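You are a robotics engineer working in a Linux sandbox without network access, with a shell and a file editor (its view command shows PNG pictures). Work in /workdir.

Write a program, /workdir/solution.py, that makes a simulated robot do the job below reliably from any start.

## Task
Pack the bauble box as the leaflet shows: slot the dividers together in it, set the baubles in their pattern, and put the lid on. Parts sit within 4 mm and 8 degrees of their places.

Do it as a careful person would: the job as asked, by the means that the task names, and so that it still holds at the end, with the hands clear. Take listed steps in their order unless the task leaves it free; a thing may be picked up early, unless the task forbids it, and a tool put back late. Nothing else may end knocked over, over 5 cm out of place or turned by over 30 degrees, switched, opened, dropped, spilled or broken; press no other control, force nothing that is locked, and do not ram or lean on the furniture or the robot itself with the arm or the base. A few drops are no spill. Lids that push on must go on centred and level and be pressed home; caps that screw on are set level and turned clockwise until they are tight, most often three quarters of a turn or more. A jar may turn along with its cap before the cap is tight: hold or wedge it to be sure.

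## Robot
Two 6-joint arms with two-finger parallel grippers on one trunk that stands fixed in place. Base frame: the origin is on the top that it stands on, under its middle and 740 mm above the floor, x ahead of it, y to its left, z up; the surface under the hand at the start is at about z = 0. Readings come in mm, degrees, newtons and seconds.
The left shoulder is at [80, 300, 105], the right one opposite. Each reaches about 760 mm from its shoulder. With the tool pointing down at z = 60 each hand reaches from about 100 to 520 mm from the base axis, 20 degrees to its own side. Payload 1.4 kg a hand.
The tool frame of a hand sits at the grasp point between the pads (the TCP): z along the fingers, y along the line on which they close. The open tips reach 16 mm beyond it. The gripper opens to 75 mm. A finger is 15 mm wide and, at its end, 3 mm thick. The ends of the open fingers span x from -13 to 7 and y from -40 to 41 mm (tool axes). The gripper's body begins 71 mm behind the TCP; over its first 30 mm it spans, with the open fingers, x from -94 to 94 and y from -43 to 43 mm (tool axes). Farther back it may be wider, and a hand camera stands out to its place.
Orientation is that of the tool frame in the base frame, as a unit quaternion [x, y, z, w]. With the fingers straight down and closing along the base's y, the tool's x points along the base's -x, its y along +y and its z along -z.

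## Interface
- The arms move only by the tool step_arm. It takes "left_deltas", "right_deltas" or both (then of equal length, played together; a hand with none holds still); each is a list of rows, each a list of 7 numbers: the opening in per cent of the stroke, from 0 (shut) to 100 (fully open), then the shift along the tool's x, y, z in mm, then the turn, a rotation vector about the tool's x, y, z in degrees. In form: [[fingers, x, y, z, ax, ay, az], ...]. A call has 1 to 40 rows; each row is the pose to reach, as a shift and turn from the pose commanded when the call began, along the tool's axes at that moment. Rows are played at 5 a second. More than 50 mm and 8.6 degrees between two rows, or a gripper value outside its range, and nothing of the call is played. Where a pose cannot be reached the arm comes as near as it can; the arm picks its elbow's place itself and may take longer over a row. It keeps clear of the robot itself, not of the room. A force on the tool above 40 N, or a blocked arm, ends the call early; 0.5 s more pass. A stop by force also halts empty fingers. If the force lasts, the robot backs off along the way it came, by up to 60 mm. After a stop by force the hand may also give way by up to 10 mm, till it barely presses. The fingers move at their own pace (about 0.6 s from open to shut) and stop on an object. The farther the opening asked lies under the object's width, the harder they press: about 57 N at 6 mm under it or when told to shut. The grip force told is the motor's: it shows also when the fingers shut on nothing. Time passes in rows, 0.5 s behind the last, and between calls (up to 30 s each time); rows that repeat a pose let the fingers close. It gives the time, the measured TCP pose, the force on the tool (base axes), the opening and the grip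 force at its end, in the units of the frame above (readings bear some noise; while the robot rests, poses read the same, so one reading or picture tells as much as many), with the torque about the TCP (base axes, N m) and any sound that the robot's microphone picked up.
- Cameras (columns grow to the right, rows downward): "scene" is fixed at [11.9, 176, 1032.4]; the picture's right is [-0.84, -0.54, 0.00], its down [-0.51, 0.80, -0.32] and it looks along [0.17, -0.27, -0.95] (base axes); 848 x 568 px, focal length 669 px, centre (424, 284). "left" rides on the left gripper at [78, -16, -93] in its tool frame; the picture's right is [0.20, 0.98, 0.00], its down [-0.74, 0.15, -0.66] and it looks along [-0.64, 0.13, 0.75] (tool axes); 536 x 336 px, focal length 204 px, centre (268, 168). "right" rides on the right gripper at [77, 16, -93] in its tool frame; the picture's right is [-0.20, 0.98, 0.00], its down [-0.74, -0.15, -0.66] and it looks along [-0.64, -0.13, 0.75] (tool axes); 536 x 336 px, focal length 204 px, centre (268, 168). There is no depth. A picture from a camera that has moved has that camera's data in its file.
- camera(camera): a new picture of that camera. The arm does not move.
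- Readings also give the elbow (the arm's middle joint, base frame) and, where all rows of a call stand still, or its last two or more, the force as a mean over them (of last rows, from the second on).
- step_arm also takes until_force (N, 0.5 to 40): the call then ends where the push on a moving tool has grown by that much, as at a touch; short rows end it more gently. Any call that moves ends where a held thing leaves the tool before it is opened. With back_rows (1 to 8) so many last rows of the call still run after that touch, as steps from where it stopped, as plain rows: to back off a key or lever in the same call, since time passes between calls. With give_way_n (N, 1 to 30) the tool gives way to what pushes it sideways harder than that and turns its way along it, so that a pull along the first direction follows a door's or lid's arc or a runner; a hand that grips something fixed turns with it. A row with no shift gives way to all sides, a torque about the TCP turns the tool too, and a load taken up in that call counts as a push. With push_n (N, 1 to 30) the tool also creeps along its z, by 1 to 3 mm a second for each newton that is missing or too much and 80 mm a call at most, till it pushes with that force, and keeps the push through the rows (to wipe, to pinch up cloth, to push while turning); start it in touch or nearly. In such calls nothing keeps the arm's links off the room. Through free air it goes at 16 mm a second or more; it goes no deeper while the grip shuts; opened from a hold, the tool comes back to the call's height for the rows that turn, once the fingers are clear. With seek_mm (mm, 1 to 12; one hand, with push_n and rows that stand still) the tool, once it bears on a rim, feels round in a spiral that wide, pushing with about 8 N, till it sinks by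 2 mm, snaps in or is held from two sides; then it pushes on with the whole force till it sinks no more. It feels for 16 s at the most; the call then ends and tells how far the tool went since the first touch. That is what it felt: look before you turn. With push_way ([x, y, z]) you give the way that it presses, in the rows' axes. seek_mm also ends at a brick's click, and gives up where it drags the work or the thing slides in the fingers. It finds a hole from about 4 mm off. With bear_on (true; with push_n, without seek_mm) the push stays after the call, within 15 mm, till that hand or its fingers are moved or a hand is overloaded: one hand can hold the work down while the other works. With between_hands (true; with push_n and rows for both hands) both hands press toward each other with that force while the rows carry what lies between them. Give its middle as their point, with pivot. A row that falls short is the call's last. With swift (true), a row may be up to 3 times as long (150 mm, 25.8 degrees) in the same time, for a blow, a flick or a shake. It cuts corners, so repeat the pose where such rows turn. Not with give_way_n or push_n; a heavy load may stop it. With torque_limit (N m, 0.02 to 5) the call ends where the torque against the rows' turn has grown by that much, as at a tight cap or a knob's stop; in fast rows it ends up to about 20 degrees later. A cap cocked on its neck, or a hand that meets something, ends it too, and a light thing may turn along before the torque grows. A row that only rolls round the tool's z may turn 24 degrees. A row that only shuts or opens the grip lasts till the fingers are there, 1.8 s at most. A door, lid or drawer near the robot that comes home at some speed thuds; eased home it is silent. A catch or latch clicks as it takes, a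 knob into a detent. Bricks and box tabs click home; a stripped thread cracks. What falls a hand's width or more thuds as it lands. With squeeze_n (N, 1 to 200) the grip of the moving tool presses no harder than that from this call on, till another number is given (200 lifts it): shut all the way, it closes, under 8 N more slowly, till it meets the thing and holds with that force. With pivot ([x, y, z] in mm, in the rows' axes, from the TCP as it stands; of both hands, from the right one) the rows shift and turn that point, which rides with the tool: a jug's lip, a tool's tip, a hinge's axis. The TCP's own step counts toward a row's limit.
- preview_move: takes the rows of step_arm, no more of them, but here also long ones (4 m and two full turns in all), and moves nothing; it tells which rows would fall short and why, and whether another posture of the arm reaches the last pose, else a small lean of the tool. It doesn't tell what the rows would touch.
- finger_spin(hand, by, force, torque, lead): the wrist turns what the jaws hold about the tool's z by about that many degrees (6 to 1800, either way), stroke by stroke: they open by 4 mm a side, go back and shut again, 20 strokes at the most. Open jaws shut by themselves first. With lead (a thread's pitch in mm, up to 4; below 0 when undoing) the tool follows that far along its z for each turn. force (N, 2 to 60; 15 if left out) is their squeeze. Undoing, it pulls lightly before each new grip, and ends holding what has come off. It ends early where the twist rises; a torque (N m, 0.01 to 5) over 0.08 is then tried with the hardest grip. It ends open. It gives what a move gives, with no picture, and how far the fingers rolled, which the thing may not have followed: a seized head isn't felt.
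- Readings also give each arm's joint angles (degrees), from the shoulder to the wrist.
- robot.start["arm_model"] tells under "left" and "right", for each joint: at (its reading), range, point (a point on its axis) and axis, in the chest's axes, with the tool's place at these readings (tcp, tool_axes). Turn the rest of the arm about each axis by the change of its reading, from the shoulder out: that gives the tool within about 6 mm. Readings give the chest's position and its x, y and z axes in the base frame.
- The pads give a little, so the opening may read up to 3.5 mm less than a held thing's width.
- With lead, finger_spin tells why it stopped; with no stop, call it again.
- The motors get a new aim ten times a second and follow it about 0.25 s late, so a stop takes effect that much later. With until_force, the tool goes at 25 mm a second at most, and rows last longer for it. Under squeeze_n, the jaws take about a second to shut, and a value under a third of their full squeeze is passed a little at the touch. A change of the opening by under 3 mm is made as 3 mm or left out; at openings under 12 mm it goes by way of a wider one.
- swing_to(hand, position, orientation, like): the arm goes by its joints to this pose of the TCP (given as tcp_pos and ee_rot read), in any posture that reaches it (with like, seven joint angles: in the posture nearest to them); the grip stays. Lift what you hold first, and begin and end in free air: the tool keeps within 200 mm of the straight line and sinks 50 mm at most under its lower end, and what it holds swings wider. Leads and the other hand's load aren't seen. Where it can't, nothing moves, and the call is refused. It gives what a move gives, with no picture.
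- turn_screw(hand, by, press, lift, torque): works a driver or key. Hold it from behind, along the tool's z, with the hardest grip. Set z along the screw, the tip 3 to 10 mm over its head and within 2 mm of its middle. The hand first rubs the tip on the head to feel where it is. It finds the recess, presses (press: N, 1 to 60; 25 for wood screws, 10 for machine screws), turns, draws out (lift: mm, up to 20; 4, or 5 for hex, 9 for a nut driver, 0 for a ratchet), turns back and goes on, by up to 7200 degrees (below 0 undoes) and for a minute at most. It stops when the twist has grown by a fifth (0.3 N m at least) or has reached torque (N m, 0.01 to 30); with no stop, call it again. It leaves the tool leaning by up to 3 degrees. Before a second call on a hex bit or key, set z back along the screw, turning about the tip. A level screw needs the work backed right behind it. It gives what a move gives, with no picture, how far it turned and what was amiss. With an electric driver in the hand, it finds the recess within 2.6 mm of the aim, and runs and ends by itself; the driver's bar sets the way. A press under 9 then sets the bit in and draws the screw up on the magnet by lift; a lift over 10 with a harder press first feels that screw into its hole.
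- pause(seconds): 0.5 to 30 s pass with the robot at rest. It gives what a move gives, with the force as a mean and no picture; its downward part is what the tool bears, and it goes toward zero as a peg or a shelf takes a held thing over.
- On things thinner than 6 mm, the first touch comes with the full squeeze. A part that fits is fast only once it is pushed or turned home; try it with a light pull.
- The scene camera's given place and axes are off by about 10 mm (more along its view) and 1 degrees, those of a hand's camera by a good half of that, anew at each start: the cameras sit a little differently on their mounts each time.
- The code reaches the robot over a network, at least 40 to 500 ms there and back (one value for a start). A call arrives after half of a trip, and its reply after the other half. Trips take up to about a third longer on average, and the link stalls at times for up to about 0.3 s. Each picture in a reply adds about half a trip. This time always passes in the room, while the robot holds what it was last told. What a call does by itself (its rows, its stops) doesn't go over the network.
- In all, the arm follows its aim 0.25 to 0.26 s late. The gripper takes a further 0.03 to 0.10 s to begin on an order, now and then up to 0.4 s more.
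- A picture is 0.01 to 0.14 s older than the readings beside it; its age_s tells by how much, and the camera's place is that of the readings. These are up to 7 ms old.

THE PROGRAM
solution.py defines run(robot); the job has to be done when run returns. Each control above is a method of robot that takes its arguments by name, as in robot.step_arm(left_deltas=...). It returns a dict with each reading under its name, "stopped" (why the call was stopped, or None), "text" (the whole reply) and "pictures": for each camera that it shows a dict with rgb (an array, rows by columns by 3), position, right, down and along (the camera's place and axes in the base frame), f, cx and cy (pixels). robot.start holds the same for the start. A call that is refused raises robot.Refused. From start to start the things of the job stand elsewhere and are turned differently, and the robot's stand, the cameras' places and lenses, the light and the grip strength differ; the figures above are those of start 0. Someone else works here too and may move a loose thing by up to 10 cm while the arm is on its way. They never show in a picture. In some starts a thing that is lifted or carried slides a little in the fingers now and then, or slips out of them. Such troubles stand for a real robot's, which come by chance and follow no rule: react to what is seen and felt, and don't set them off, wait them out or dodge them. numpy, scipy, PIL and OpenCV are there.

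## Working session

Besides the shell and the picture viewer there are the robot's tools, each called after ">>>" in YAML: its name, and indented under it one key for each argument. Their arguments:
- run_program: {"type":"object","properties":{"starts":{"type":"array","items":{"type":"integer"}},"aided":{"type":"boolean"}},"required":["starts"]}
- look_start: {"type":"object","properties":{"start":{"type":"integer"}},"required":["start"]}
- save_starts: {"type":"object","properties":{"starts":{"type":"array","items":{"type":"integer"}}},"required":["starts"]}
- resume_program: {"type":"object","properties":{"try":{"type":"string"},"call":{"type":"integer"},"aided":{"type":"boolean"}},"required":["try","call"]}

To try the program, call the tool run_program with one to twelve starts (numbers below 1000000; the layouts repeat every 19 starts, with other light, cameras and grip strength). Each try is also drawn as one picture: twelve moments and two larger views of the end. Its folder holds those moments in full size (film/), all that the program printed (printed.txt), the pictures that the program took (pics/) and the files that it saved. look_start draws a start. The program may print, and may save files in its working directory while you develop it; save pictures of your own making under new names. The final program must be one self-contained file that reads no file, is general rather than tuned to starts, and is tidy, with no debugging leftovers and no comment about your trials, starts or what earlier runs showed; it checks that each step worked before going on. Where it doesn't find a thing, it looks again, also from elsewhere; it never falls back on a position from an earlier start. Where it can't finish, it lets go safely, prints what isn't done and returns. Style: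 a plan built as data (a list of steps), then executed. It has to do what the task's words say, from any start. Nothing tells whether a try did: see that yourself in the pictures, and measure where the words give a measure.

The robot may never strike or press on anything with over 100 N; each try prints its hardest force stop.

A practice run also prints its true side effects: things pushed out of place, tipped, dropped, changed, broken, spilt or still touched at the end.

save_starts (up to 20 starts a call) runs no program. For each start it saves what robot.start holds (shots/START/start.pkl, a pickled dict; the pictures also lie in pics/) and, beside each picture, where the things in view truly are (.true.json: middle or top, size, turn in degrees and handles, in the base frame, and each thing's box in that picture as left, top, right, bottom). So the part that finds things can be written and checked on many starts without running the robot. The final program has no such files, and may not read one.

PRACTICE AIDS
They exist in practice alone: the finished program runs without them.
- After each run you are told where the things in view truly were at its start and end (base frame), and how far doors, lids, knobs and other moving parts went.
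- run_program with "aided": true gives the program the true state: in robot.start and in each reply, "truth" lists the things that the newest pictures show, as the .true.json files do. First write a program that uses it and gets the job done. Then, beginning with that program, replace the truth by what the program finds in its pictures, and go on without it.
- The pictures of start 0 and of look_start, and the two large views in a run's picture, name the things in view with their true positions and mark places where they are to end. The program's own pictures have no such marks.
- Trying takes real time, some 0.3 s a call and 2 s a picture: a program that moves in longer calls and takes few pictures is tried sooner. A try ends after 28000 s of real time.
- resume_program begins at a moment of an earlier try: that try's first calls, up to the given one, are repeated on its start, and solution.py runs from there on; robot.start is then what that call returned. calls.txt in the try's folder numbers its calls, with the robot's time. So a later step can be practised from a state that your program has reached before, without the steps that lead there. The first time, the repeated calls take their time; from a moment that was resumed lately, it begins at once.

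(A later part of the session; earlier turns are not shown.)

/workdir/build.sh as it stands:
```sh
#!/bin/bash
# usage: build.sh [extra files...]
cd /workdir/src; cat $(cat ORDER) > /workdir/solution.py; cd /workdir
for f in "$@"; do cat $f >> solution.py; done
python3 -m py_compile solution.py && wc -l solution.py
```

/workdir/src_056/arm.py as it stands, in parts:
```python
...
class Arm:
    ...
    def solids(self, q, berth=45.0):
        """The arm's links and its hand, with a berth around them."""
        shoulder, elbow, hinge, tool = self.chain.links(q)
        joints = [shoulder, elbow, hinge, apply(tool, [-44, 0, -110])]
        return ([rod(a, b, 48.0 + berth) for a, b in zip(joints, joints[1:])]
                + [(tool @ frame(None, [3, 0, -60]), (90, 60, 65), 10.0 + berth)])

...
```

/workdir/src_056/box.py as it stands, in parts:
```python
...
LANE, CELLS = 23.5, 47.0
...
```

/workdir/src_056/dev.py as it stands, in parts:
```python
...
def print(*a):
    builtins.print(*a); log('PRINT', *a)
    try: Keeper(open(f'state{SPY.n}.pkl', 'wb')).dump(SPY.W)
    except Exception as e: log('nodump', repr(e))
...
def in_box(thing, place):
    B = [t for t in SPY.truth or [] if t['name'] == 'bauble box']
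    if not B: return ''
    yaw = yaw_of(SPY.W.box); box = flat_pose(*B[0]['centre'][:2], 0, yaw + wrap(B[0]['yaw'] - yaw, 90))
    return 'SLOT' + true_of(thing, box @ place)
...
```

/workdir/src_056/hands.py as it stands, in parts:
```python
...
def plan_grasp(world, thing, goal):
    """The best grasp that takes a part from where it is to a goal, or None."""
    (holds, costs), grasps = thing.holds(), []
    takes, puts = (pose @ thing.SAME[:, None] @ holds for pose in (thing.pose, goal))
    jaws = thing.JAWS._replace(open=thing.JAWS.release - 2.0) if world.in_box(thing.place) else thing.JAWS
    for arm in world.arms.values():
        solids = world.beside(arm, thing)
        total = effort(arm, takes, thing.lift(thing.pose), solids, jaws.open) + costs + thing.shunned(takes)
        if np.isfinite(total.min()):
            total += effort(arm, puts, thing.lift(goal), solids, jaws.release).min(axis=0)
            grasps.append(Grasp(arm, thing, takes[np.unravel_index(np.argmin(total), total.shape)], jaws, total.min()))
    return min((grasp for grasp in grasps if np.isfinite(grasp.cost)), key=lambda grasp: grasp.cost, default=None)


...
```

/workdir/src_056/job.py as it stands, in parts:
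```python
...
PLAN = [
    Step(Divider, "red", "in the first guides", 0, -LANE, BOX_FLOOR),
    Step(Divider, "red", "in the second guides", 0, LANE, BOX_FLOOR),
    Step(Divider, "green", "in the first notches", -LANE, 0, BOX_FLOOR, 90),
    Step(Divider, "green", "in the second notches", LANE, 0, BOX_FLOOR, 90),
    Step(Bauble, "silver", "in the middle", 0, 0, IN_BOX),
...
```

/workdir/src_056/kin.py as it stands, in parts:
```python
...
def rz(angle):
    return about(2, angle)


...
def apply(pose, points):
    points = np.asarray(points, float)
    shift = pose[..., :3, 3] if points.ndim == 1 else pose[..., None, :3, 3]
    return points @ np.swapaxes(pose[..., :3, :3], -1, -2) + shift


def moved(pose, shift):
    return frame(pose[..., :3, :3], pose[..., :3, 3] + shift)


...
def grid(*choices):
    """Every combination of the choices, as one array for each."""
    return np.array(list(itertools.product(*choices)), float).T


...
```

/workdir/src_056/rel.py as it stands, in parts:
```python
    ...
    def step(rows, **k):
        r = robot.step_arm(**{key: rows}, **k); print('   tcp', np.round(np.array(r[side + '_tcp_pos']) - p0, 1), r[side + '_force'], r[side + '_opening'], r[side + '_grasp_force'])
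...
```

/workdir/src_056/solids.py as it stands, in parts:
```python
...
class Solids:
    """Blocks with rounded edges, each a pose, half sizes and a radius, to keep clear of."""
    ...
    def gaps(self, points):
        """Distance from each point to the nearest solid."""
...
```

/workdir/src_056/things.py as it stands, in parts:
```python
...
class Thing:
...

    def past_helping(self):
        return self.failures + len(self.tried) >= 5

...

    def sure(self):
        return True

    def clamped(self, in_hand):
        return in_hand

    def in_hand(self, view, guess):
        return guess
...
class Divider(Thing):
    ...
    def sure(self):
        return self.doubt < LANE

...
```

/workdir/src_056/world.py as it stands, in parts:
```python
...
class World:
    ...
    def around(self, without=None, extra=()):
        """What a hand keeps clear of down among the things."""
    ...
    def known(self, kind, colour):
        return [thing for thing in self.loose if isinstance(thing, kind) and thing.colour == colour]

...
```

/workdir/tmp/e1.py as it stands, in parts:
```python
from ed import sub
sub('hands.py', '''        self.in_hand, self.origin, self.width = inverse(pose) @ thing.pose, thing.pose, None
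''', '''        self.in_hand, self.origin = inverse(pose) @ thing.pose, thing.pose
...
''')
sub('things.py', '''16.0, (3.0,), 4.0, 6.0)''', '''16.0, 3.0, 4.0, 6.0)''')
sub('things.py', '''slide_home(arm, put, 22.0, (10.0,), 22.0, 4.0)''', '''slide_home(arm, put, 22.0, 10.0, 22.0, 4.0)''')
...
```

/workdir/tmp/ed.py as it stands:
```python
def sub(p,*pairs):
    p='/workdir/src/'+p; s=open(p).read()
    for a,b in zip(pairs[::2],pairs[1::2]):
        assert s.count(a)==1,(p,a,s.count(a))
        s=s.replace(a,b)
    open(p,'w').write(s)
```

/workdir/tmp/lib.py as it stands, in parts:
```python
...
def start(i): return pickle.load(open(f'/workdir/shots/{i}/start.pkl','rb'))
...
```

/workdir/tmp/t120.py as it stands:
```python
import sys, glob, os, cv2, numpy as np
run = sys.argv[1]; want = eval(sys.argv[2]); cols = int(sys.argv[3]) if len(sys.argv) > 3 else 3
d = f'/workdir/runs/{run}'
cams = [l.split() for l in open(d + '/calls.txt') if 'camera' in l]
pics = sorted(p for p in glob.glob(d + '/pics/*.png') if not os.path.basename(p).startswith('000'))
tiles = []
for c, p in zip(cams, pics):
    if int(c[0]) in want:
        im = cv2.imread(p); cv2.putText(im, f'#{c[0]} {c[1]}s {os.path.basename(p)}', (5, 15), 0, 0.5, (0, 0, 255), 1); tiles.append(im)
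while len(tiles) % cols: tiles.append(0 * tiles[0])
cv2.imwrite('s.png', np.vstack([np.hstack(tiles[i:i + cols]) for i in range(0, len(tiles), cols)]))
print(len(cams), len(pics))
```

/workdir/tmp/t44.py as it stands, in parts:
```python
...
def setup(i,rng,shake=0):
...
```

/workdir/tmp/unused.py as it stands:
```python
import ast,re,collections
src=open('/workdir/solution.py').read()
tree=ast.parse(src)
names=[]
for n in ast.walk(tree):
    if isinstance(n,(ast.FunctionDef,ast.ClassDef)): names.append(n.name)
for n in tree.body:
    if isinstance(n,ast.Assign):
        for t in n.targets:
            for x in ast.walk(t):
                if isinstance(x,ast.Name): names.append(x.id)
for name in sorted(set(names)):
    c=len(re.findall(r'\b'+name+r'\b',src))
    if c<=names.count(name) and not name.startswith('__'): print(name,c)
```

```bash
cd /workdir; cat > solution.py <<'EOF'
def run(robot):
    for k in ("t", "stopped", "left_tcp_pos", "left_force", "left_opening", "left_joint angles"):
        print(k, robot.start.get(k))
EOF
```

```text
(no output)
```

>>> resume_program:
  try: "056_start312"
  call: 33

```text
start 312: the program ran to its end; ended at 126 s after 0 calls; force stops 0; side effects: baubles lid is still touched; picture: runs/057_start312/film.png
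truly, at the start (base frame, mm): bauble box middle [350.0, 145.0, 27.0], turned -93.0 degrees; red divider middle [407.0, 364.0, 26.0], turned -93.0 degrees; red divider middle [455.0, 361.0, 26.0], turned -93.0 degrees; green divider middle [412.0, -120.0, 26.0], turned -90.0 degrees; green divider middle [460.0, -120.0, 26.0], turned -90.0 degrees; silver bauble middle [164.0, -152.0, 21.0], turned -4.0 degrees; gold bauble middle [135.0, -7.0, 21.0], turned -165.0 degrees; gold bauble middle [166.0, -81.0, 21.0], turned -167.0 degrees; gold bauble middle [354.0, -184.0, 33.0], turned -90.0 degrees; gold bauble middle [292.0, -56.0, 33.0], turned -90.0 degrees; red bauble middle [292.0, -120.0, 33.0], turned -90.0 degrees; red bauble middle [354.0, -56.0, 33.0], turned -90.0 degrees; red bauble middle [292.0, -184.0, 33.0], turned -90.0 degrees; red bauble middle [354.0, -120.0, 33.0], turned -90.0 degrees; window lid middle [267.0, 396.0, 37.0], turned -150.0 degrees; parts board middle [335.0, 368.0, 8.0], turned -93.0 degrees
truly, at the end (base frame, mm): bauble box middle [350.0, 145.0, 27.0], turned -93.0 degrees; red divider middle [407.0, 364.0, 26.0], turned -93.0 degrees; red divider middle [455.0, 361.0, 26.0], turned -93.0 degrees; silver bauble middle [164.0, -152.0, 21.0], turned -4.0 degrees; gold bauble middle [135.0, -7.0, 21.0], turned -165.0 degrees; gold bauble middle [166.0, -81.0, 21.0], turned -167.0 degrees; gold bauble middle [292.0, -56.0, 33.0], turned -90.0 degrees; window lid middle [293.0, 380.0, 37.0], turned -150.0 degrees; parts board middle [335.0, 368.0, 8.0], turned -93.0 degrees; box leaflet middle [607.0, 73.0, 133.0], turned -93.0 degrees; parts board middle [340.0, -120.0, 8.0], turned -90.0 degrees
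t 125.9
stopped None
left_tcp_pos [408.1, 356.0, 50.6]
left_force [2.9, 0.3, 6.4]
left_opening 30.4
left_joint angles [-15.9, 21.0, 0.0, 96.6, 61.7, 90.3, 73.7]
```

>>> resume_program:
  try: "056_start312"
  call: 41

```text
start 312: the program ran to its end; ended at 145 s after 0 calls; force stops 0; side effects: baubles lid is still touched; picture: runs/058_start312/film.png
truly, at the start (base frame, mm): bauble box middle [350.0, 145.0, 27.0], turned -93.0 degrees; red divider middle [407.0, 364.0, 26.0], turned -93.0 degrees; red divider middle [455.0, 361.0, 26.0], turned -93.0 degrees; green divider middle [412.0, -120.0, 26.0], turned -90.0 degrees; green divider middle [460.0, -120.0, 26.0], turned -90.0 degrees; silver bauble middle [164.0, -152.0, 21.0], turned -4.0 degrees; gold bauble middle [135.0, -7.0, 21.0], turned -165.0 degrees; gold bauble middle [166.0, -81.0, 21.0], turned -167.0 degrees; gold bauble middle [354.0, -184.0, 33.0], turned -90.0 degrees; gold bauble middle [292.0, -56.0, 33.0], turned -90.0 degrees; red bauble middle [292.0, -120.0, 33.0], turned -90.0 degrees; red bauble middle [354.0, -56.0, 33.0], turned -90.0 degrees; red bauble middle [292.0, -184.0, 33.0], turned -90.0 degrees; red bauble middle [354.0, -120.0, 33.0], turned -90.0 degrees; window lid middle [267.0, 396.0, 37.0], turned -150.0 degrees; parts board middle [335.0, 368.0, 8.0], turned -93.0 degrees
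truly, at the end (base frame, mm): bauble box middle [350.0, 145.0, 27.0], turned -93.0 degrees; red divider middle [407.0, 364.0, 26.0], turned -93.0 degrees; red divider middle [455.0, 361.0, 26.0], turned -93.0 degrees; silver bauble middle [164.0, -152.0, 21.0], turned -4.0 degrees; gold bauble middle [135.0, -7.0, 21.0], turned -165.0 degrees; gold bauble middle [166.0, -81.0, 21.0], turned -167.0 degrees; gold bauble middle [292.0, -56.0, 33.0], turned -90.0 degrees; window lid middle [293.0, 380.0, 37.0], turned -150.0 degrees; parts board middle [335.0, 368.0, 8.0], turned -93.0 degrees; box leaflet middle [607.0, 73.0, 133.0], turned -93.0 degrees; parts board middle [340.0, -120.0, 8.0], turned -90.0 degrees
t 144.7
stopped None
left_tcp_pos [406.7, 376.1, 45.1]
left_force [1.2, -0.5, 1.1]
left_opening 30.4
left_joint angles [-5.2, 17.8, 0.0, 102.3, 58.7, 90.1, -96.1]
```

```bash
cd /workdir; ./build.sh; cmp solution.py tmp/solution_056.py && echo same
```

```text
2537 solution.py
same
```

View /workdir/runs/057_start312/film.png

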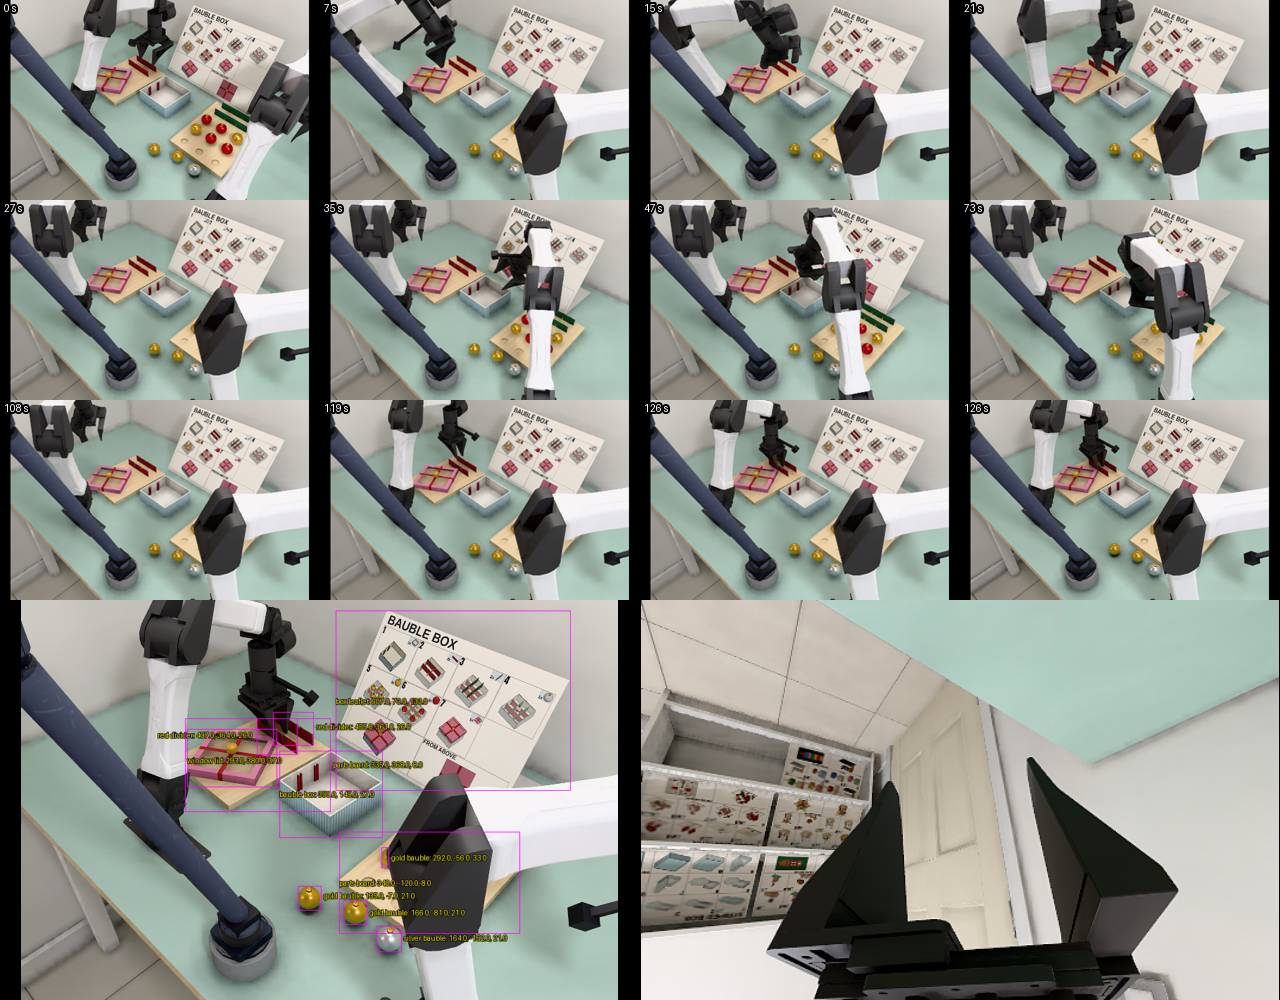

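```bash
cd /workdir/tmp; python3 t120.py 056_start312 "range(0,44)" 4; ls ../runs/057_start312/film ../runs/058_start312/film
```

```text
119 119
../runs/057_start312/film:
00_0s.png
01_7s.png
02_15s.png
03_21s.png
04_27s.png
05_35s.png
06_47s.png
07_73s.png
08_108s.png
09_119s.png
10_126s.png
11_126s.png

../runs/058_start312/film:
00_125s.png
01_125s.png
02_133s.png
03_133s.png
04_133s.png
05_133s.png
06_140s.png
07_140s.png
08_140s.png
09_140s.png
10_145s.png
11_145s.png
```

View /workdir/tmp/s.png

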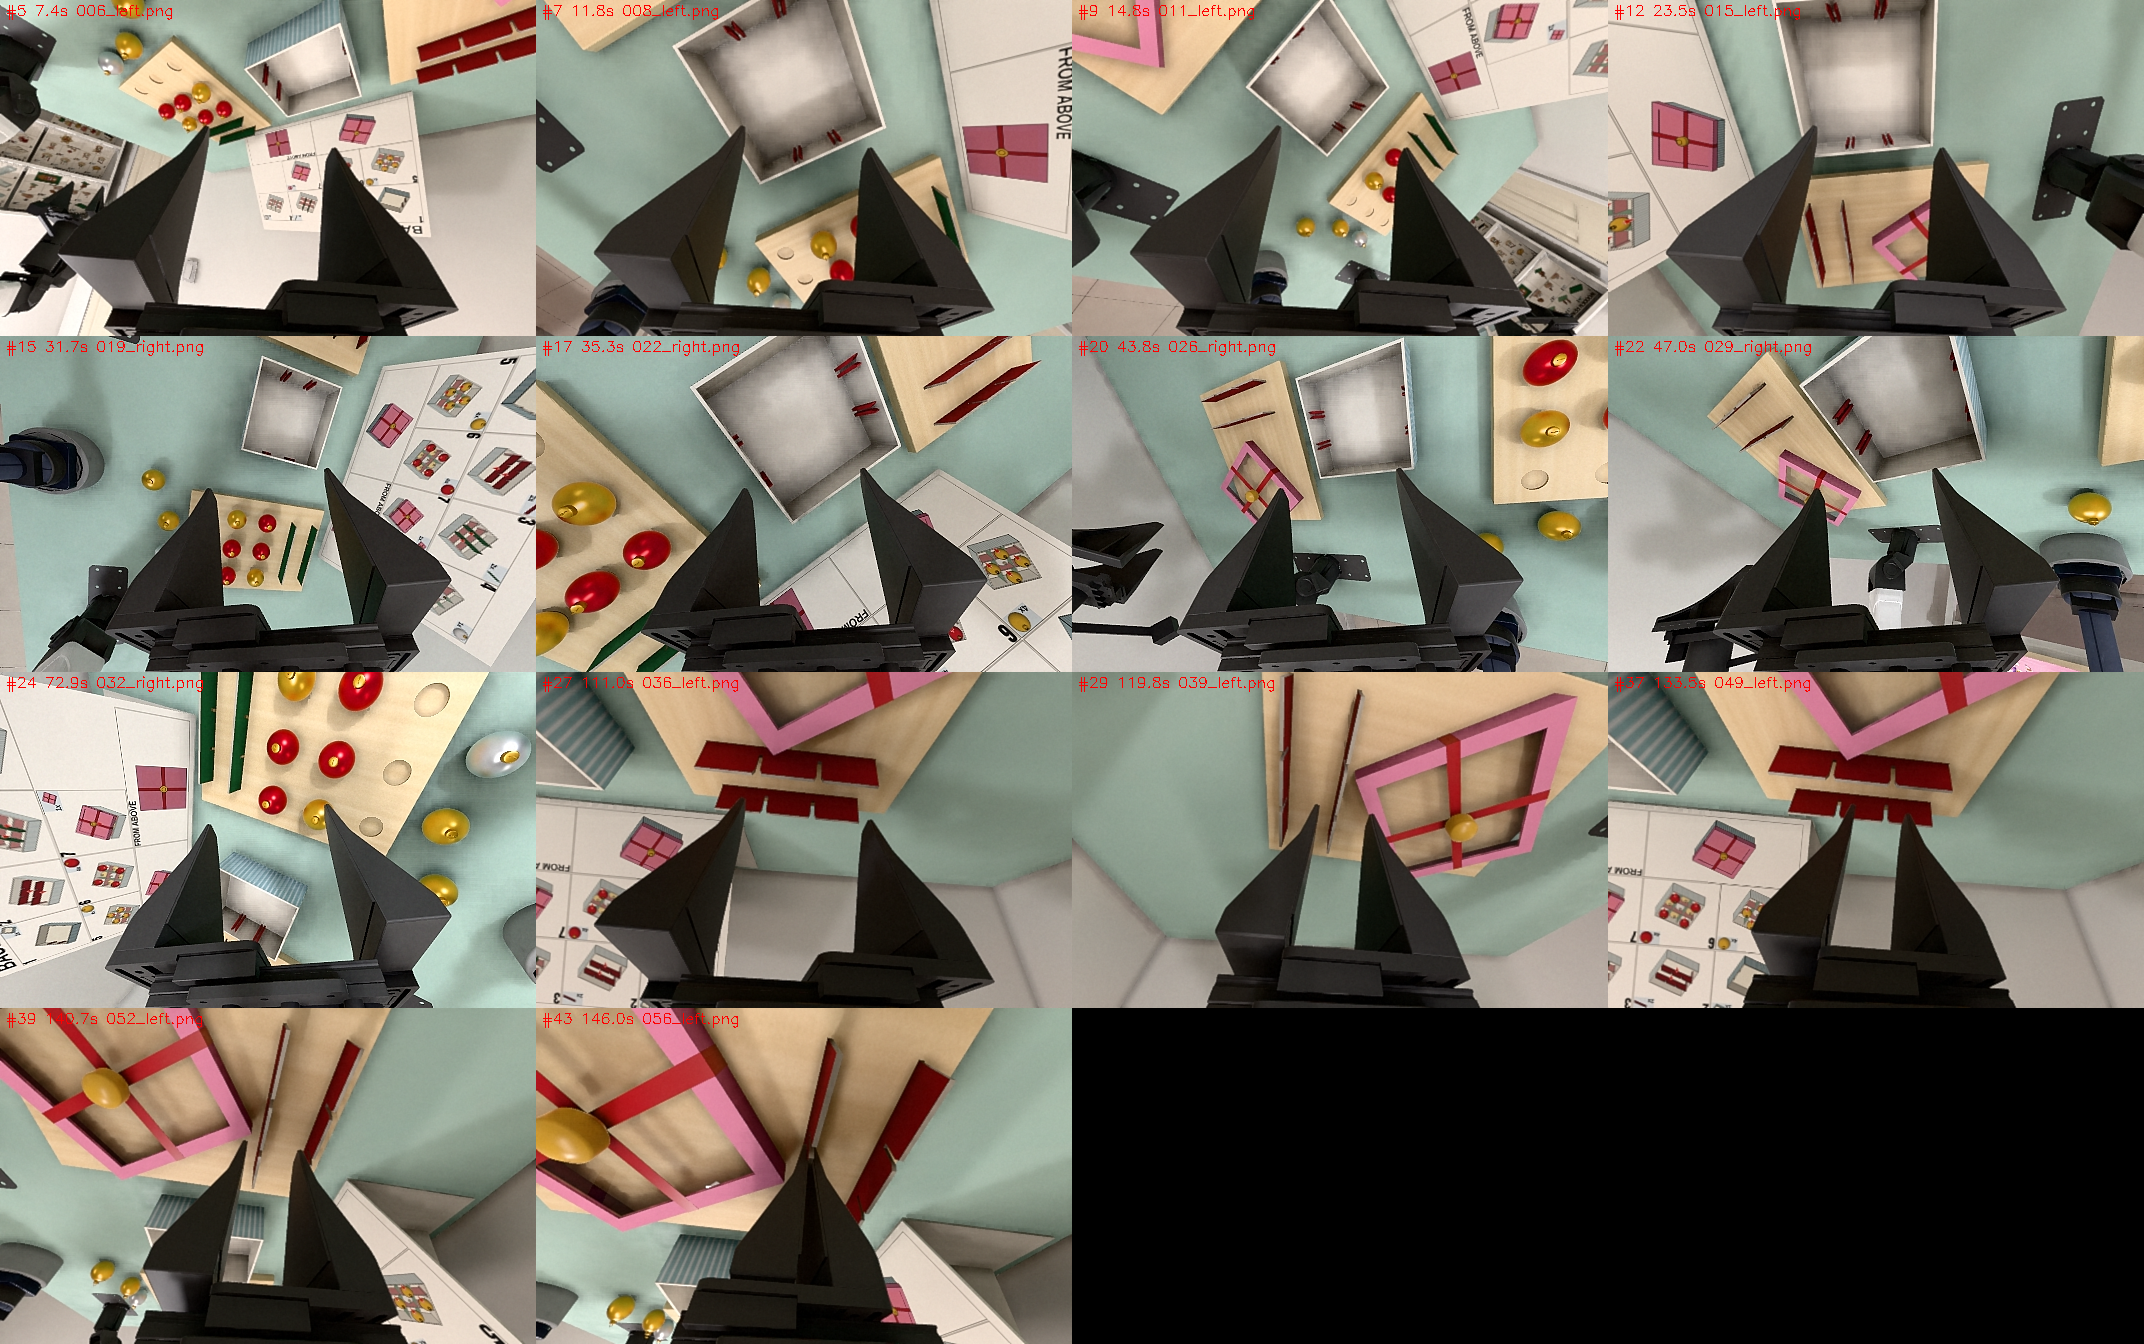

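```bash
cd /workdir; cat src/plan.py; sed -n 1,60p src/solids.py; sed -n 1,12p src/lid.py; cat tmp/mock.py | head -50
```

```text
# Choosing postures.

ALL_BELOW = 64.0


def viewpoints(arm, target, solids, distances, rays, leans=(-20, 0, 20)):
    """Joint angles from which the camera has the target in view, with the way and the distance that it looks."""
    bearing = bearing_of(target - arm.chain.base)
    turn, pitch, lean, distance, ray = grid(range(-120, 121, 20), range(-20, 41, 10), leans, distances, rays)
    axes = hand_turn(bearing + turn, pitch, lean)
    sight = np.c_[-np.sin(np.radians(ray)), 0 * ray, np.cos(np.radians(ray))]
    reach = arm.mount[:3, 3] + distance[:, None] * sight
    q = arm.chain.solve(frame(axes, target - (axes @ reach[..., None])[..., 0]))
    sight = (axes @ sight[..., None])[..., 0]
    keep = (arm.margin(q) > 3.0) & (q[:, 1] > -40.0) & (angle_between(sight, -UP) < 62.0)
    if keep.any():
        keep[keep] = arm.clearance(q[keep], solids) > 8.0
    return q[keep], sight[keep], distance[keep]


def travel(start, q):
    """About how many seconds the way between joint angles takes."""
    turns = np.abs(q - start)
    return np.maximum((turns / Arm.JOINT_PACE).max(axis=-1), (turns[..., 0] + turns[..., 5]) / 10) / 5


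def effort(arm, poses, lifts, solids, opening):
    """The cost of working at each tool pose, coming down on it from so far above; infinite where that can't be done."""
    flat, lifts = poses.reshape(-1, 4, 4), np.broadcast_to(lifts, poses.shape[:-2]).ravel()
    q = np.array([arm.chain.solve(arm.above(flat, share * lifts)) for share in (0.0, 0.12, 0.25, 0.6, 1.0)])
    margin, cost = arm.margin(q).min(axis=0), np.full(len(flat), np.inf)
    keep = (margin > 1.5) & (flat[:, 2, 2] < -0.5) & (np.abs(flat[:, 2, 1]) < 0.5)
    if keep.any():
        gap = arm.clearance(q[::2, keep], solids, opening, loaded=False).min(axis=0)
        strain = np.abs(q[0, keep, 4] - 90) / 15 + np.abs(q[0, keep, 5]) / 60 + 8 * ramp(-q[0, keep, 2], -70, -28) ** 2
        strain += 3 * ramp(np.linalg.norm((flat[keep, :3, 3] - arm.chain.base)[:, :2], axis=1), 400, 560)
        cost[keep] = np.where(gap > 0.0, 8 * ramp(-margin[keep], -10, 0) ** 2 + 20 * ramp(-gap, -7, 0) ** 2 + strain
                              + 12 * np.abs(flat[keep, 2, 1]), np.inf)
    return cost.reshape(poses.shape[:-2])


# Shapes to keep clear of.


class Solids:
    """Blocks with rounded edges, each a pose, half sizes and a radius, to keep clear of."""

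    def __init__(self, items):
        poses, halves, radii = zip(*items)
        self.back, self.halves, self.radii = inverse(np.array(poses)), np.array(halves, float), np.array(radii, float)

    def gaps(self, points):
        """Distance from each point to the nearest solid."""
        flat = np.reshape(points, (-1, 3)).astype(np.float32)
        least = np.full(len(flat), np.inf, np.float32)
        low, high = flat.min(axis=0), flat.max(axis=0)
        for back, half, radius in zip(self.back, self.halves, self.radii):
            middle = np.maximum(np.abs(apply(back, (low + high) / 2)) - half, 0.0)
            if np.linalg.norm(middle) - radius > np.linalg.norm(high - low) / 2 + 110.0:
                continue
            x, y, z = np.abs(np.float32(back[:3, :3]) @ flat.T + np.float32(back[:3, 3:])) - np.float32(half)[:, None]
            outside = np.sqrt(np.maximum(x, 0) ** 2 + np.maximum(y, 0) ** 2 + np.maximum(z, 0) ** 2)
            least = np.minimum(least, outside + np.minimum(np.maximum(np.maximum(x, y), z), 0) - np.float32(radius))
        return least.reshape(np.shape(points)[:-1])


def ball(centre, radius):
    return frame(None, centre), (0, 0, 0), radius


def rod(a, b, radius):
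    a, b = np.asarray(a, float), np.asarray(b, float)
    return frame(turn_onto(b - a), (a + b) / 2), (0, 0, np.linalg.norm(b - a) / 2), radius


def block(pose, half, height):
    """A block that stands on the origin of its pose."""
    return pose @ frame(None, [0, 0, height / 2]), (half[0], half[1], height / 2), 0.0


def hand_balls(opening, sign):
    """Balls (x, y, z, radius) in the tool frame that cover the hand: its body, then its fingers."""
    body = [[x, y, -80, 16] for x in (-80, -42, -5) for y in (-50, -17, 17, 50)]
    body += [[-44, 0, -118, 36], [-44, 0, -166, 44], [82, 18 * sign, -119, 28], [42, 8 * sign, -125, 18]]
    plate = [[4, 14, 2], [-2.5, 14, 2], [5, 7, 2], [-7.5, 7, 2], [5, -1, 2.5], [-13, -1, 2.5],
             [4, -10, 4], [-19, -10, 4], [4, -20, 5], [-27, -19, 5], [0, -32, 8], [-37, -28, 8],
             [-2, -52, 12], [-35, -50, 12], [-66, -50, 12]]
    fingers = [[x, side * (opening / 2 + radius - 0.5), z, radius] for x, z, radius in plate for side in (-1, 1)]
    return np.array(body + fingers, float)


# Seeing the lid.

LID_HALF, LID_WINDOW, LID_TOP, RIBBON = 75.5, 61.5, 19.0, 5.0
KNOB, KNOB_HEIGHT, LID_SEAT = 12.0, 30.0, 37.0


def lid_edges(pose):
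    """The lid's outline, its window and its ribbon, as the camera has them."""
    edges = []
    for turn in map(rz, (0, 90, 180, 270)):
"""kinematic stand-in: no pictures, exact joints"""
from lib import *
class Mock:
    class Refused(Exception): pass
    def __init__(s,i):
        s.start=start(i); s.start['truth']=truth(i); s.t=0; s.ch={k:Chain(k) for k in('left','right')}
        s.T={k:s.ch[k].tool(np.delete(s.start[k+'_joint angles'],2)) for k in s.ch}; s.o={k:75. for k in s.ch}; s.q={k:s.ch[k].solve(s.T[k]) for k in s.ch}; s.F=np.array([0.25, 0.65, 0.6, 0.3, 0.4, 0.3])
    def reply(s):
        r=dict(t=s.t,stopped=None,text='')
        for k in s.ch: r.update({k+'_joint angles':np.insert(s.q[k],2,0),k+'_tcp_pos':s.ch[k].tool(s.q[k])[:3,3],k+'_opening':s.o[k],k+'_force':[0,0,0]})
        return r
    def swing_to(s,hand,position,orientation,like):
        s.T[hand]=frame(Rotation.from_quat(orientation).as_matrix(),position); s.q[hand]=s.ch[hand].solve(s.T[hand]); s.t+=1.5; return s.reply()
    def step_arm(s,**kw):
        for k in s.ch:
            rows=kw.get(k+'_deltas')
            if rows:
                assert len(rows)<=40
                P=[s.T[k]]+[s.T[k]@twist(np.r_[r[4:],r[1:4]]) for r in rows]
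                for a,b in zip(P,P[1:]):
                    o=offset_from(a,b); assert np.linalg.norm(o[:3])<8.6 and np.linalg.norm(o[3:])<50,o
                for p in P[1:]:
                    a=s.ch[k].solve(p); s.q[k]=np.clip(s.q[k],a-s.F,a+s.F)
                s.T[k]=P[-1]; s.o[k]=rows[-1][0]*.75; s.t+=.2*len(rows)+.7
        return s.reply()
    def camera(s,camera): s.t+=.3; return dict(pictures=s.start['pictures'],truth=s.start['truth'],text='')
def loadstate(run,n):
    import lib
    class U(pickle.Unpickler):
        def persistent_load(s,p):
            if p=='robot': return Mock(0)
            if p=='none': return None
            return lib.__dict__[p[2:]] if p[0]=='G' else PLAN[int(p[2:])]
    return U(open(glob.glob(f'/workdir/runs/{run:03d}_*/state{n}.pkl')[0],'rb')).load()
```

```bash
cd /workdir/tmp; cat > t150.py <<'EOF'
"""lid shifted at random: can the red dividers still be taken?"""
from t44 import *
import sys
rng=np.random.default_rng(int(sys.argv[1])); n=0; none=0; tight=0; narrow_ok=0
for i in range(int(sys.argv[1]),19,4):
    W=setup(i,rng)
    lids=W.known(Lid,'pink'); reds=W.known(Divider,'red')
    if not lids or len(reds)<2: continue
    lid=lids[0]; p0=lid.pose
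    for k in range(60):
        p=moved(p0,rz(rng.random()*360)@[rng.uniform(30,100),0,0])
        pts=apply(p,grid(*[np.linspace(-75.5,75.5,31)]*2,(10,)).T)
        if W.around(lid).gaps(pts+[0,0,8]).min()<8: continue
        n+=1
        near=min(reds,key=lambda d:np.linalg.norm(d.place-p[:3,3]))
        g=Solids(near.solids(near.pose)).gaps(pts).min()
        if g>30: continue
        tight+=1; lid.pose=p
        a=plan_grasp(W,near,W.box@PLAN[0].place)
        J=Divider.JAWS; Divider.JAWS=J._replace(open=12.0); b=plan_grasp(W,near,W.box@PLAN[0].place); Divider.JAWS=J
        none+=a is None; narrow_ok+=a is None and b is not None
        builtins.print(i,f'gap {g:.0f}',a and round(a.cost),b and round(b.cost))
builtins.print('moves',n,'tight',tight,'none',none,'narrow ok',narrow_ok)
EOF
for k in 0 1 2 3; do python3 t150.py $k > o150_$k.txt 2>&1 & done; wait; tail -qn1 o150_*.txt; cat o150_*.txt | grep gap | sort -k3 -n | head -40 | tr '\n' ';'
```

```text
moves 177 tight 32 none 0 narrow ok 0
moves 110 tight 24 none 4 narrow ok 4
moves 118 tight 33 none 4 narrow ok 4
moves 134 tight 40 none 0 narrow ok 0
14 gap 8 3 3;15 gap 8 3 3;6 gap 8 None 8;7 gap 8 2 2;1 gap 9 3 3;14 gap 9 3 3;15 gap 9 3 3;17 gap 9 2 2;5 gap 9 None 5;7 gap 9 2 2;0 gap 10 6 6;10 gap 10 None 14;14 gap 10 3 3;15 gap 10 3 3;16 gap 10 3 3;8 gap 10 4 3;1 gap 11 3 3;1 gap 11 6 3;5 gap 11 None 3;5 gap 11 None 6;18 gap 12 23 3;3 gap 12 3 3;3 gap 12 3 3;5 gap 12 None 3;6 gap 12 None 3;0 gap 13 6 6;1 gap 13 3 3;11 gap 13 3 3;12 gap 13 12 2;15 gap 13 3 3;16 gap 13 3 3;17 gap 13 2 2;2 gap 13 3 3;2 gap 13 3 3;9 gap 13 3 3;11 gap 14 7 3;16 gap 14 3 3;18 gap 14 None 3;2 gap 14 3 3;3 gap 14 4 3;
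```

```bash
cd /workdir/tmp; cat > e2.py <<'EOF'
from ed import sub
sub('hands.py', '''    jaws = thing.JAWS._replace(open=thing.JAWS.release - 2.0) if world.in_box(thing.place) else thing.JAWS
''', '''    jaws = thing.JAWS._replace(open=thing.JAWS.release - 2.0) if thing.hemmed_in(world) else thing.JAWS
''')
sub('things.py', '''    def past_helping(self):
''', '''    def hemmed_in(self, world):
        """Whether the fingers should open no wider than they must to take it."""
        return world.in_box(self.place)

    def past_helping(self):
''')
sub('things.py', '''    def sure(self):
        return self.doubt < LANE
''', '''    def sure(self):
        return self.doubt < LANE

    def hemmed_in(self, world):
        """Every other try allows for something that has been shifted close beside it."""
        return world.in_box(self.place) or (self.failures + len(self.tried)) % 2 == 1
''')
EOF
python3 e2.py; cd ..
cat > src/inj4.py <<'EOF'


Divider.hemmed_in = lambda s, w: True
_do = do
def do(world, step):
    if step.kind is not Divider or len(world.done) > 2: raise SystemError('dividers done')
    _do(world, step)
EOF
./build.sh src/dev.py src/inj4.py
```

```text
2682 solution.py
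```

>>> run_program:
  starts: [312,42,107]
  aided: true

```text
start 312: the program ran to its end; ended at 362 s after 162 calls; force stops 0; side effects: none; picture: runs/059_start312/film.png
truly, at the start (base frame, mm): bauble box middle [350.0, 145.0, 27.0], turned -93.0 degrees; red divider middle [407.0, 364.0, 26.0], turned -93.0 degrees; red divider middle [455.0, 361.0, 26.0], turned -93.0 degrees; green divider middle [412.0, -120.0, 26.0], turned -90.0 degrees; green divider middle [460.0, -120.0, 26.0], turned -90.0 degrees; silver bauble middle [164.0, -152.0, 21.0], turned -4.0 degrees; gold bauble middle [135.0, -7.0, 21.0], turned -165.0 degrees; gold bauble middle [166.0, -81.0, 21.0], turned -167.0 degrees; gold bauble middle [354.0, -184.0, 33.0], turned -90.0 degrees; gold bauble middle [292.0, -56.0, 33.0], turned -90.0 degrees; red bauble middle [292.0, -120.0, 33.0], turned -90.0 degrees; red bauble middle [354.0, -56.0, 33.0], turned -90.0 degrees; red bauble middle [292.0, -184.0, 33.0], turned -90.0 degrees; red bauble middle [354.0, -120.0, 33.0], turned -90.0 degrees; window lid middle [267.0, 396.0, 37.0], turned -150.0 degrees; parts board middle [335.0, 368.0, 8.0], turned -93.0 degrees
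truly, at the end (base frame, mm): bauble box middle [290.0, 152.0, 27.0], turned -93.0 degrees; red divider middle [313.0, 151.0, 24.0], turned 87.0 degrees; red divider middle [267.0, 153.0, 24.0], turned 87.0 degrees; green divider middle [288.0, 129.0, 24.0], turned 177.0 degrees; green divider middle [460.0, -120.0, 26.0], turned -90.0 degrees; silver bauble middle [164.0, -152.0, 21.0], turned -4.0 degrees; gold bauble middle [135.0, -7.0, 21.0], turned -165.0 degrees; gold bauble middle [166.0, -81.0, 21.0], turned -167.0 degrees; gold bauble middle [354.0, -184.0, 33.0], turned -90.0 degrees; red bauble middle [354.0, -56.0, 33.0], turned -90.0 degrees; red bauble middle [292.0, -184.0, 33.0], turned -90.0 degrees; red bauble middle [354.0, -120.0, 33.0], turned -90.0 degrees; window lid middle [267.0, 396.0, 37.0], turned -150.0 degrees; parts board middle [335.0, 368.0, 8.0], turned -93.0 degrees; parts board middle [340.0, -120.0, 8.0], turned -90.0 degrees; box leaflet middle [607.0, 73.0, 133.0], turned -93.0 degrees
Traceback (most recent call last):
  File "solution.py", line 2673, in run
    try: _run(SPY)
         ~~~~^^^^^
  File "solution.py", line 2540, in run
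    stage(world)
    ~~~~~^^^^^^^
  File "solution.py", line 2528, in work
    do(world, step)
    ~~^^^^^^^^^^^^^
  File "solution.py", line 2603, in g
    r = f(*a, **k); return r
  File "solution.py", line 2681, in do
    if step.kind is not Divider or len(world.done) > 2: raise SystemError('dividers done')
                                                        ^^^^^^^^^^^^^^^^^^^^^^^^^^^^^^^^^^
SystemError: dividers done

end t 361.8 pics 35

start 42: the program ran to its end; ended at 304 s after 147 calls; force stops 0; side effects: none; picture: runs/059_start42/film.png
truly, at the start (base frame, mm): bauble box middle [340.0, 195.0, 27.0], turned -63.0 degrees; red divider middle [430.0, 467.0, 26.0], turned -89.0 degrees; red divider middle [478.0, 467.0, 26.0], turned -89.0 degrees; green divider middle [421.0, -56.0, 26.0], turned -90.0 degrees; green divider middle [469.0, -56.0, 26.0], turned -90.0 degrees; silver bauble middle [144.0, 10.0, 21.0], turned 8.0 degrees; gold bauble middle [167.0, -87.0, 21.0], turned 53.0 degrees; gold bauble middle [167.0, 71.0, 21.0], turned -47.0 degrees; gold bauble middle [363.0, -121.0, 33.0], turned -90.0 degrees; gold bauble middle [301.0, 7.0, 33.0], turned -90.0 degrees; red bauble middle [423.0, 108.0, 17.0], turned 90.0 degrees; red bauble middle [363.0, 7.0, 33.0], turned -90.0 degrees; red bauble middle [301.0, -121.0, 33.0], turned -90.0 degrees; red bauble middle [363.0, -57.0, 33.0], turned -90.0 degrees; window lid middle [274.0, 470.0, 37.0], turned -176.0 degrees; parts board middle [358.0, 466.0, 8.0], turned -89.0 degrees
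truly, at the end (base frame, mm): bauble box middle [336.0, 198.0, 27.0], turned -64.0 degrees; red divider middle [357.0, 208.0, 24.0], turned 116.0 degrees; red divider middle [315.0, 187.0, 24.0], turned 116.0 degrees; green divider middle [346.0, 177.0, 24.0], turned 26.0 degrees; green divider middle [469.0, -56.0, 26.0], turned -90.0 degrees; silver bauble middle [144.0, 10.0, 21.0], turned 8.0 degrees; gold bauble middle [167.0, -87.0, 21.0], turned 53.0 degrees; gold bauble middle [167.0, 71.0, 21.0], turned -47.0 degrees; gold bauble middle [363.0, -120.0, 33.0], turned -90.0 degrees; gold bauble middle [301.0, 7.0, 33.0], turned -90.0 degrees; red bauble middle [423.0, 108.0, 17.0], turned 90.0 degrees; red bauble middle [363.0, 8.0, 33.0], turned -90.0 degrees; red bauble middle [301.0, -121.0, 33.0], turned -90.0 degrees; red bauble middle [363.0, -56.0, 33.0], turned -90.0 degrees; window lid middle [274.0, 470.0, 37.0], turned -176.0 degrees; box leaflet middle [615.0, 220.0, 133.0], turned -90.0 degrees
Traceback (most recent call last):
  File "solution.py", line 2673, in run
    try: _run(SPY)
         ~~~~^^^^^
  File "solution.py", line 2540, in run
    stage(world)
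    ~~~~~^^^^^^^
  File "solution.py", line 2528, in work
    do(world, step)
    ~~^^^^^^^^^^^^^
  File "solution.py", line 2603, in g
    r = f(*a, **k); return r
  File "solution.py", line 2681, in do
    if step.kind is not Divider or len(world.done) > 2: raise SystemError('dividers done')
                                                        ^^^^^^^^^^^^^^^^^^^^^^^^^^^^^^^^^^
SystemError: dividers done

end t 303.0 pics 27

start 107: the program ran to its end; ended at 280 s after 149 calls; force stops 0; side effects: none; picture: runs/059_start107/film.png
truly, at the start (base frame, mm): bauble box middle [272.0, 119.0, 27.0], turned -51.0 degrees; red divider middle [411.0, 365.0, 26.0], turned -90.0 degrees; red divider middle [459.0, 365.0, 26.0], turned -90.0 degrees; green divider middle [412.0, -120.0, 26.0], turned -90.0 degrees; green divider middle [460.0, -120.0, 26.0], turned -90.0 degrees; silver bauble middle [136.0, -201.0, 17.0], turned 107.0 degrees; gold bauble middle [152.0, -32.0, 21.0], turned 128.0 degrees; gold bauble middle [145.0, -114.0, 21.0], turned 112.0 degrees; gold bauble middle [470.0, -273.0, 18.0], turned 125.0 degrees; gold bauble middle [292.0, -56.0, 33.0], turned -90.0 degrees; red bauble middle [292.0, -120.0, 33.0], turned -90.0 degrees; red bauble middle [354.0, -56.0, 33.0], turned -90.0 degrees; red bauble middle [292.0, -184.0, 33.0], turned -90.0 degrees; red bauble middle [354.0, -120.0, 33.0], turned -90.0 degrees; window lid middle [274.0, 456.0, 37.0], turned 8.0 degrees; parts board middle [339.0, 365.0, 8.0], turned -90.0 degrees
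truly, at the end (base frame, mm): bauble box middle [267.0, 120.0, 27.0], turned -52.0 degrees; red divider middle [285.0, 135.0, 24.0], turned 128.0 degrees; red divider middle [249.0, 106.0, 24.0], turned 128.0 degrees; green divider middle [282.0, 102.0, 24.0], turned -142.0 degrees; green divider middle [461.0, -120.0, 26.0], turned -90.0 degrees; gold bauble middle [152.0, -32.0, 21.0], turned 128.0 degrees; gold bauble middle [145.0, -114.0, 21.0], turned 112.0 degrees; gold bauble middle [470.0, -273.0, 18.0], turned 125.0 degrees; red bauble middle [293.0, -120.0, 33.0], turned -90.0 degrees; red bauble middle [355.0, -56.0, 33.0], turned -90.0 degrees; red bauble middle [293.0, -184.0, 33.0], turned -90.0 degrees; red bauble middle [355.0, -120.0, 33.0], turned -90.0 degrees; window lid middle [273.0, 456.0, 37.0], turned 8.0 degrees; parts board middle [341.0, -120.0, 8.0], turned -90.0 degrees; parts board middle [339.0, 365.0, 8.0], turned -90.0 degrees; box leaflet middle [602.0, 126.0, 133.0], turned -90.0 degrees
Traceback (most recent call last):
  File "solution.py", line 2673, in run
    try: _run(SPY)
         ~~~~^^^^^
  File "solution.py", line 2540, in run
    stage(world)
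    ~~~~~^^^^^^^
  File "solution.py", line 2528, in work
    do(world, step)
    ~~^^^^^^^^^^^^^
  File "solution.py", line 2603, in g
    r = f(*a, **k); return r
  File "solution.py", line 2681, in do
    if step.kind is not Divider or len(world.done) > 2: raise SystemError('dividers done')
                                                        ^^^^^^^^^^^^^^^^^^^^^^^^^^^^^^^^^^
SystemError: dividers done

end t 279.1 pics 27
```

```bash
cd /workdir; for d in runs/059_start*; do echo == $d; grep -E " down | pick |sits|PRINT|slide_down|press" $d/dev.txt | cut -c1-130; done
```

```text
== runs/059_start107
  99.3 #33 p11      down [-0.1 -0.6  0. ]
 103.0 #36 p12   pick None left the red divider cost 2 rel 5 open 1.6 [-13.1  21.3  83.7  74.9  95.4  76.9]
 125.7 #50 p13       press [281.3 145.   43.3] after [281.5 144.7  43.8]
 125.7 #50 p13   slide_down True
 136.5 #58 p14      down [-0.2  0.3  0.7]
 139.3 #60 p14       press [280.9 145.1  60.1] after [281.2 144.9  60.9]
 143.7 #63 p15   sits True [290.5 135.5   3.2] SLOT| est-true [ 0.3 -0.2  0. ] tilt 0/0 dyaw 0.0
 161.4 #73 p17      down [-1.2 -0.5 -2.3]
 166.0 #77 p18   pick None left the red divider cost 3 rel 10 open 1.8 [ -9.6  31.   69.6  78.4 100.2  80.4]
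 189.6 #92 p19       press [243.4 119.1  42.1] after [243.6 118.7  42.5]
 189.6 #92 p19   slide_down True
 202.8 #102 p20      down [-0.3  0.6  3.3]
 205.7 #104 p20       press [243.  119.4  60.6] after [243.3 119.   61.5]
 210.7 #107 p21   sits True [252.3 108.3   4.3] SLOT| est-true [-0.5  0.5  0. ] tilt 0/0 dyaw -1.0
 232.2 #116 p23      down [-0.2  0.1 -1.1]
 236.4 #119 p24   pick None right the green divider cost 6 rel 15 open 1.6 [ 25.9  25.3  78.5  71.   75.9 -63.2]
 258.2 #134 p25       press [278.3  97.5  41.9] after [278.4  97.6  44.2]
 258.2 #134 p25   slide_down True
 271.1 #144 p26      down [-0.3 -0.2  2.3]
 274.1 #146 p26       press [277.7  96.9  60. ] after [277.9  97.4  62.1]
 279.1 #149 p27   sits True [282.8 102.    5.3] SLOT| est-true [-0.5 -0.5  0. ] tilt 0/0 dyaw -0.0
 279.1 #149 p27 PRINT Traceback (most recent call last):
== runs/059_start312
 165.9 #49 p18      down [-0.5 -0.1  0. ]
 170.4 #52 p19   pick None left the red divider cost 3 rel 0 open 1.6 [-15.7  20.7  85.8  75.4  90.5  71.2]
 195.9 #67 p20       press [312.4 160.1  42. ] after [313.  160.5  42.7]
 195.9 #67 p20   slide_down True
 210.9 #78 p21      down [ 0.2 -0.3  0.2]
 214.0 #80 p21       press [312.4 160.2  59.3] after [313.1 160.4  60.5]
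 218.7 #83 p22   sits True [312.4 148.8   2.9] SLOT| est-true [ 0.5 -0.2  0. ] tilt 0/0 dyaw 0.0
 237.2 #92 p24      down [0.1 0.3 1.4]
 241.1 #95 p25   pick None left the red divider cost 3 rel 0 open 1.6 [-13.7  31.6  70.2  79.8  90.5  73.1]
 264.6 #108 p26       press [265.3 163.7  42.9] after [265.8 163.6  43.4]
 264.6 #108 p26   slide_down True
 276.5 #116 p27      down [ 0.1 -0.7  0.3]
 279.5 #118 p27       press [265.1 162.9  59.7] after [265.9 163.1  60.4]
 284.1 #121 p28   sits True [264.3 154.    3.7] SLOT| est-true [-0.5  0.2  0. ] tilt 0/0 dyaw -0.0
 309.9 #130 p31      down [-0.7 -0.1  0.6]
 314.4 #133 p32   pick None right the green divider cost 11 rel 5 open 1.6 [ 21.1  22.1  84.9  72.7  84.7 111. ]
 340.9 #147 p33       press [293.9 125.2  42.3] after [294.7 125.1  43.9]
 340.9 #147 p33   slide_down True
 354.1 #157 p34      down [-0.2  0.2  1.3]
 357.3 #159 p34       press [293.4 125.5  58.6] after [294.9 125.9  61.3]
 361.8 #162 p35   sits True [289.3 126.6   4.9] SLOT| est-true [ 0.8 -0.5  0. ] tilt 0/2 dyaw -0.0
 361.8 #162 p35 PRINT Traceback (most recent call last):
== runs/059_start42
 110.7 #30 p11      down [-0.6  0.1 -0.1]
 115.2 #33 p12   pick None left the red divider cost 3 rel 5 open 1.5 [-25.5  33.9  66.7  79.1  95.2  65. ]
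 140.4 #48 p13       press [353.9 219.   43.5] after [354.3 219.1  44.1]
 140.4 #48 p13   slide_down True
 155.9 #59 p14      down [-0.3  0.2  1. ]
 159.0 #61 p14       press [353.4 219.3  59.9] after [354.  219.7  61.1]
 163.7 #64 p15   sits True [359.5 208.9   2.7] SLOT| est-true [0.9 0.7 0. ] tilt 0/0 dyaw 1.0
 183.8 #75 p17      down [-0.3 -0.5  0.1]
 188.4 #78 p18   pick None left the red divider cost 6 rel 5 open 1.5 [-23.   40.6  56.4  78.6  95.   67.7]
 209.8 #89 p19       press [311.5 201.   44. ] after [311.8 200.9  44.3]
 209.8 #89 p19   slide_down True
 221.8 #97 p20      down [-0.   0.6  0.9]
 224.8 #99 p20       press [311.1 201.5  60.1] after [311.5 201.4  61.1]
 229.6 #102 p21   sits True [315.9 189.8   4.1] SLOT| est-true [-1.1 -0.3  0. ] tilt 0/0 dyaw 0.0
 248.7 #111 p23      down [-0.6  0.3 -0.6]
 252.8 #114 p24   pick None left the green divider cost 11 rel 30 open 1.5 [ 40.4  45.8  48.4  66.5  66.7 -45. ]
 277.9 #130 p25       press [341.3 177.1  39.7] after [341.7 177.1  40.3]
 277.9 #130 p25   slide_down True
 294.6 #142 p26      down [ 0.8 -1.4  4.2]
 297.6 #144 p26       press [342.  175.6  60.7] after [343.  175.6  61.7]
 303.0 #147 p27   sits True [345.5 177.5   4.3] SLOT| est-true [ 0.3 -0.1  0. ] tilt 0/3 dyaw 0.0
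 303.0 #147 p27 PRINT Traceback (most recent call last):
```

```bash
cd /workdir; ./build.sh; awk 'length>120' solution.py; python3 tmp/unused.py; grep -c -E "SPY|INJ|truth|pickle" solution.py; diff solution.py tmp/solution_056.py; cp solution.py tmp/solution_060.py; rm -rf src_060; cp -r src src_060
```

```text
2545 solution.py
0
1395,1398d1394
<     def hemmed_in(self, world):
<         """Whether the fingers should open no wider than they must to take it."""
<         return world.in_box(self.place)
< 
1455,1458d1450
<     def hemmed_in(self, world):
<         """Every other try allows for something that has been shifted close beside it."""
<         return world.in_box(self.place) or (self.failures + len(self.tried)) % 2 == 1
< 
2115c2107
<     jaws = thing.JAWS._replace(open=thing.JAWS.release - 2.0) if thing.hemmed_in(world) else thing.JAWS
---
>     jaws = thing.JAWS._replace(open=thing.JAWS.release - 2.0) if world.in_box(thing.place) else thing.JAWS
```

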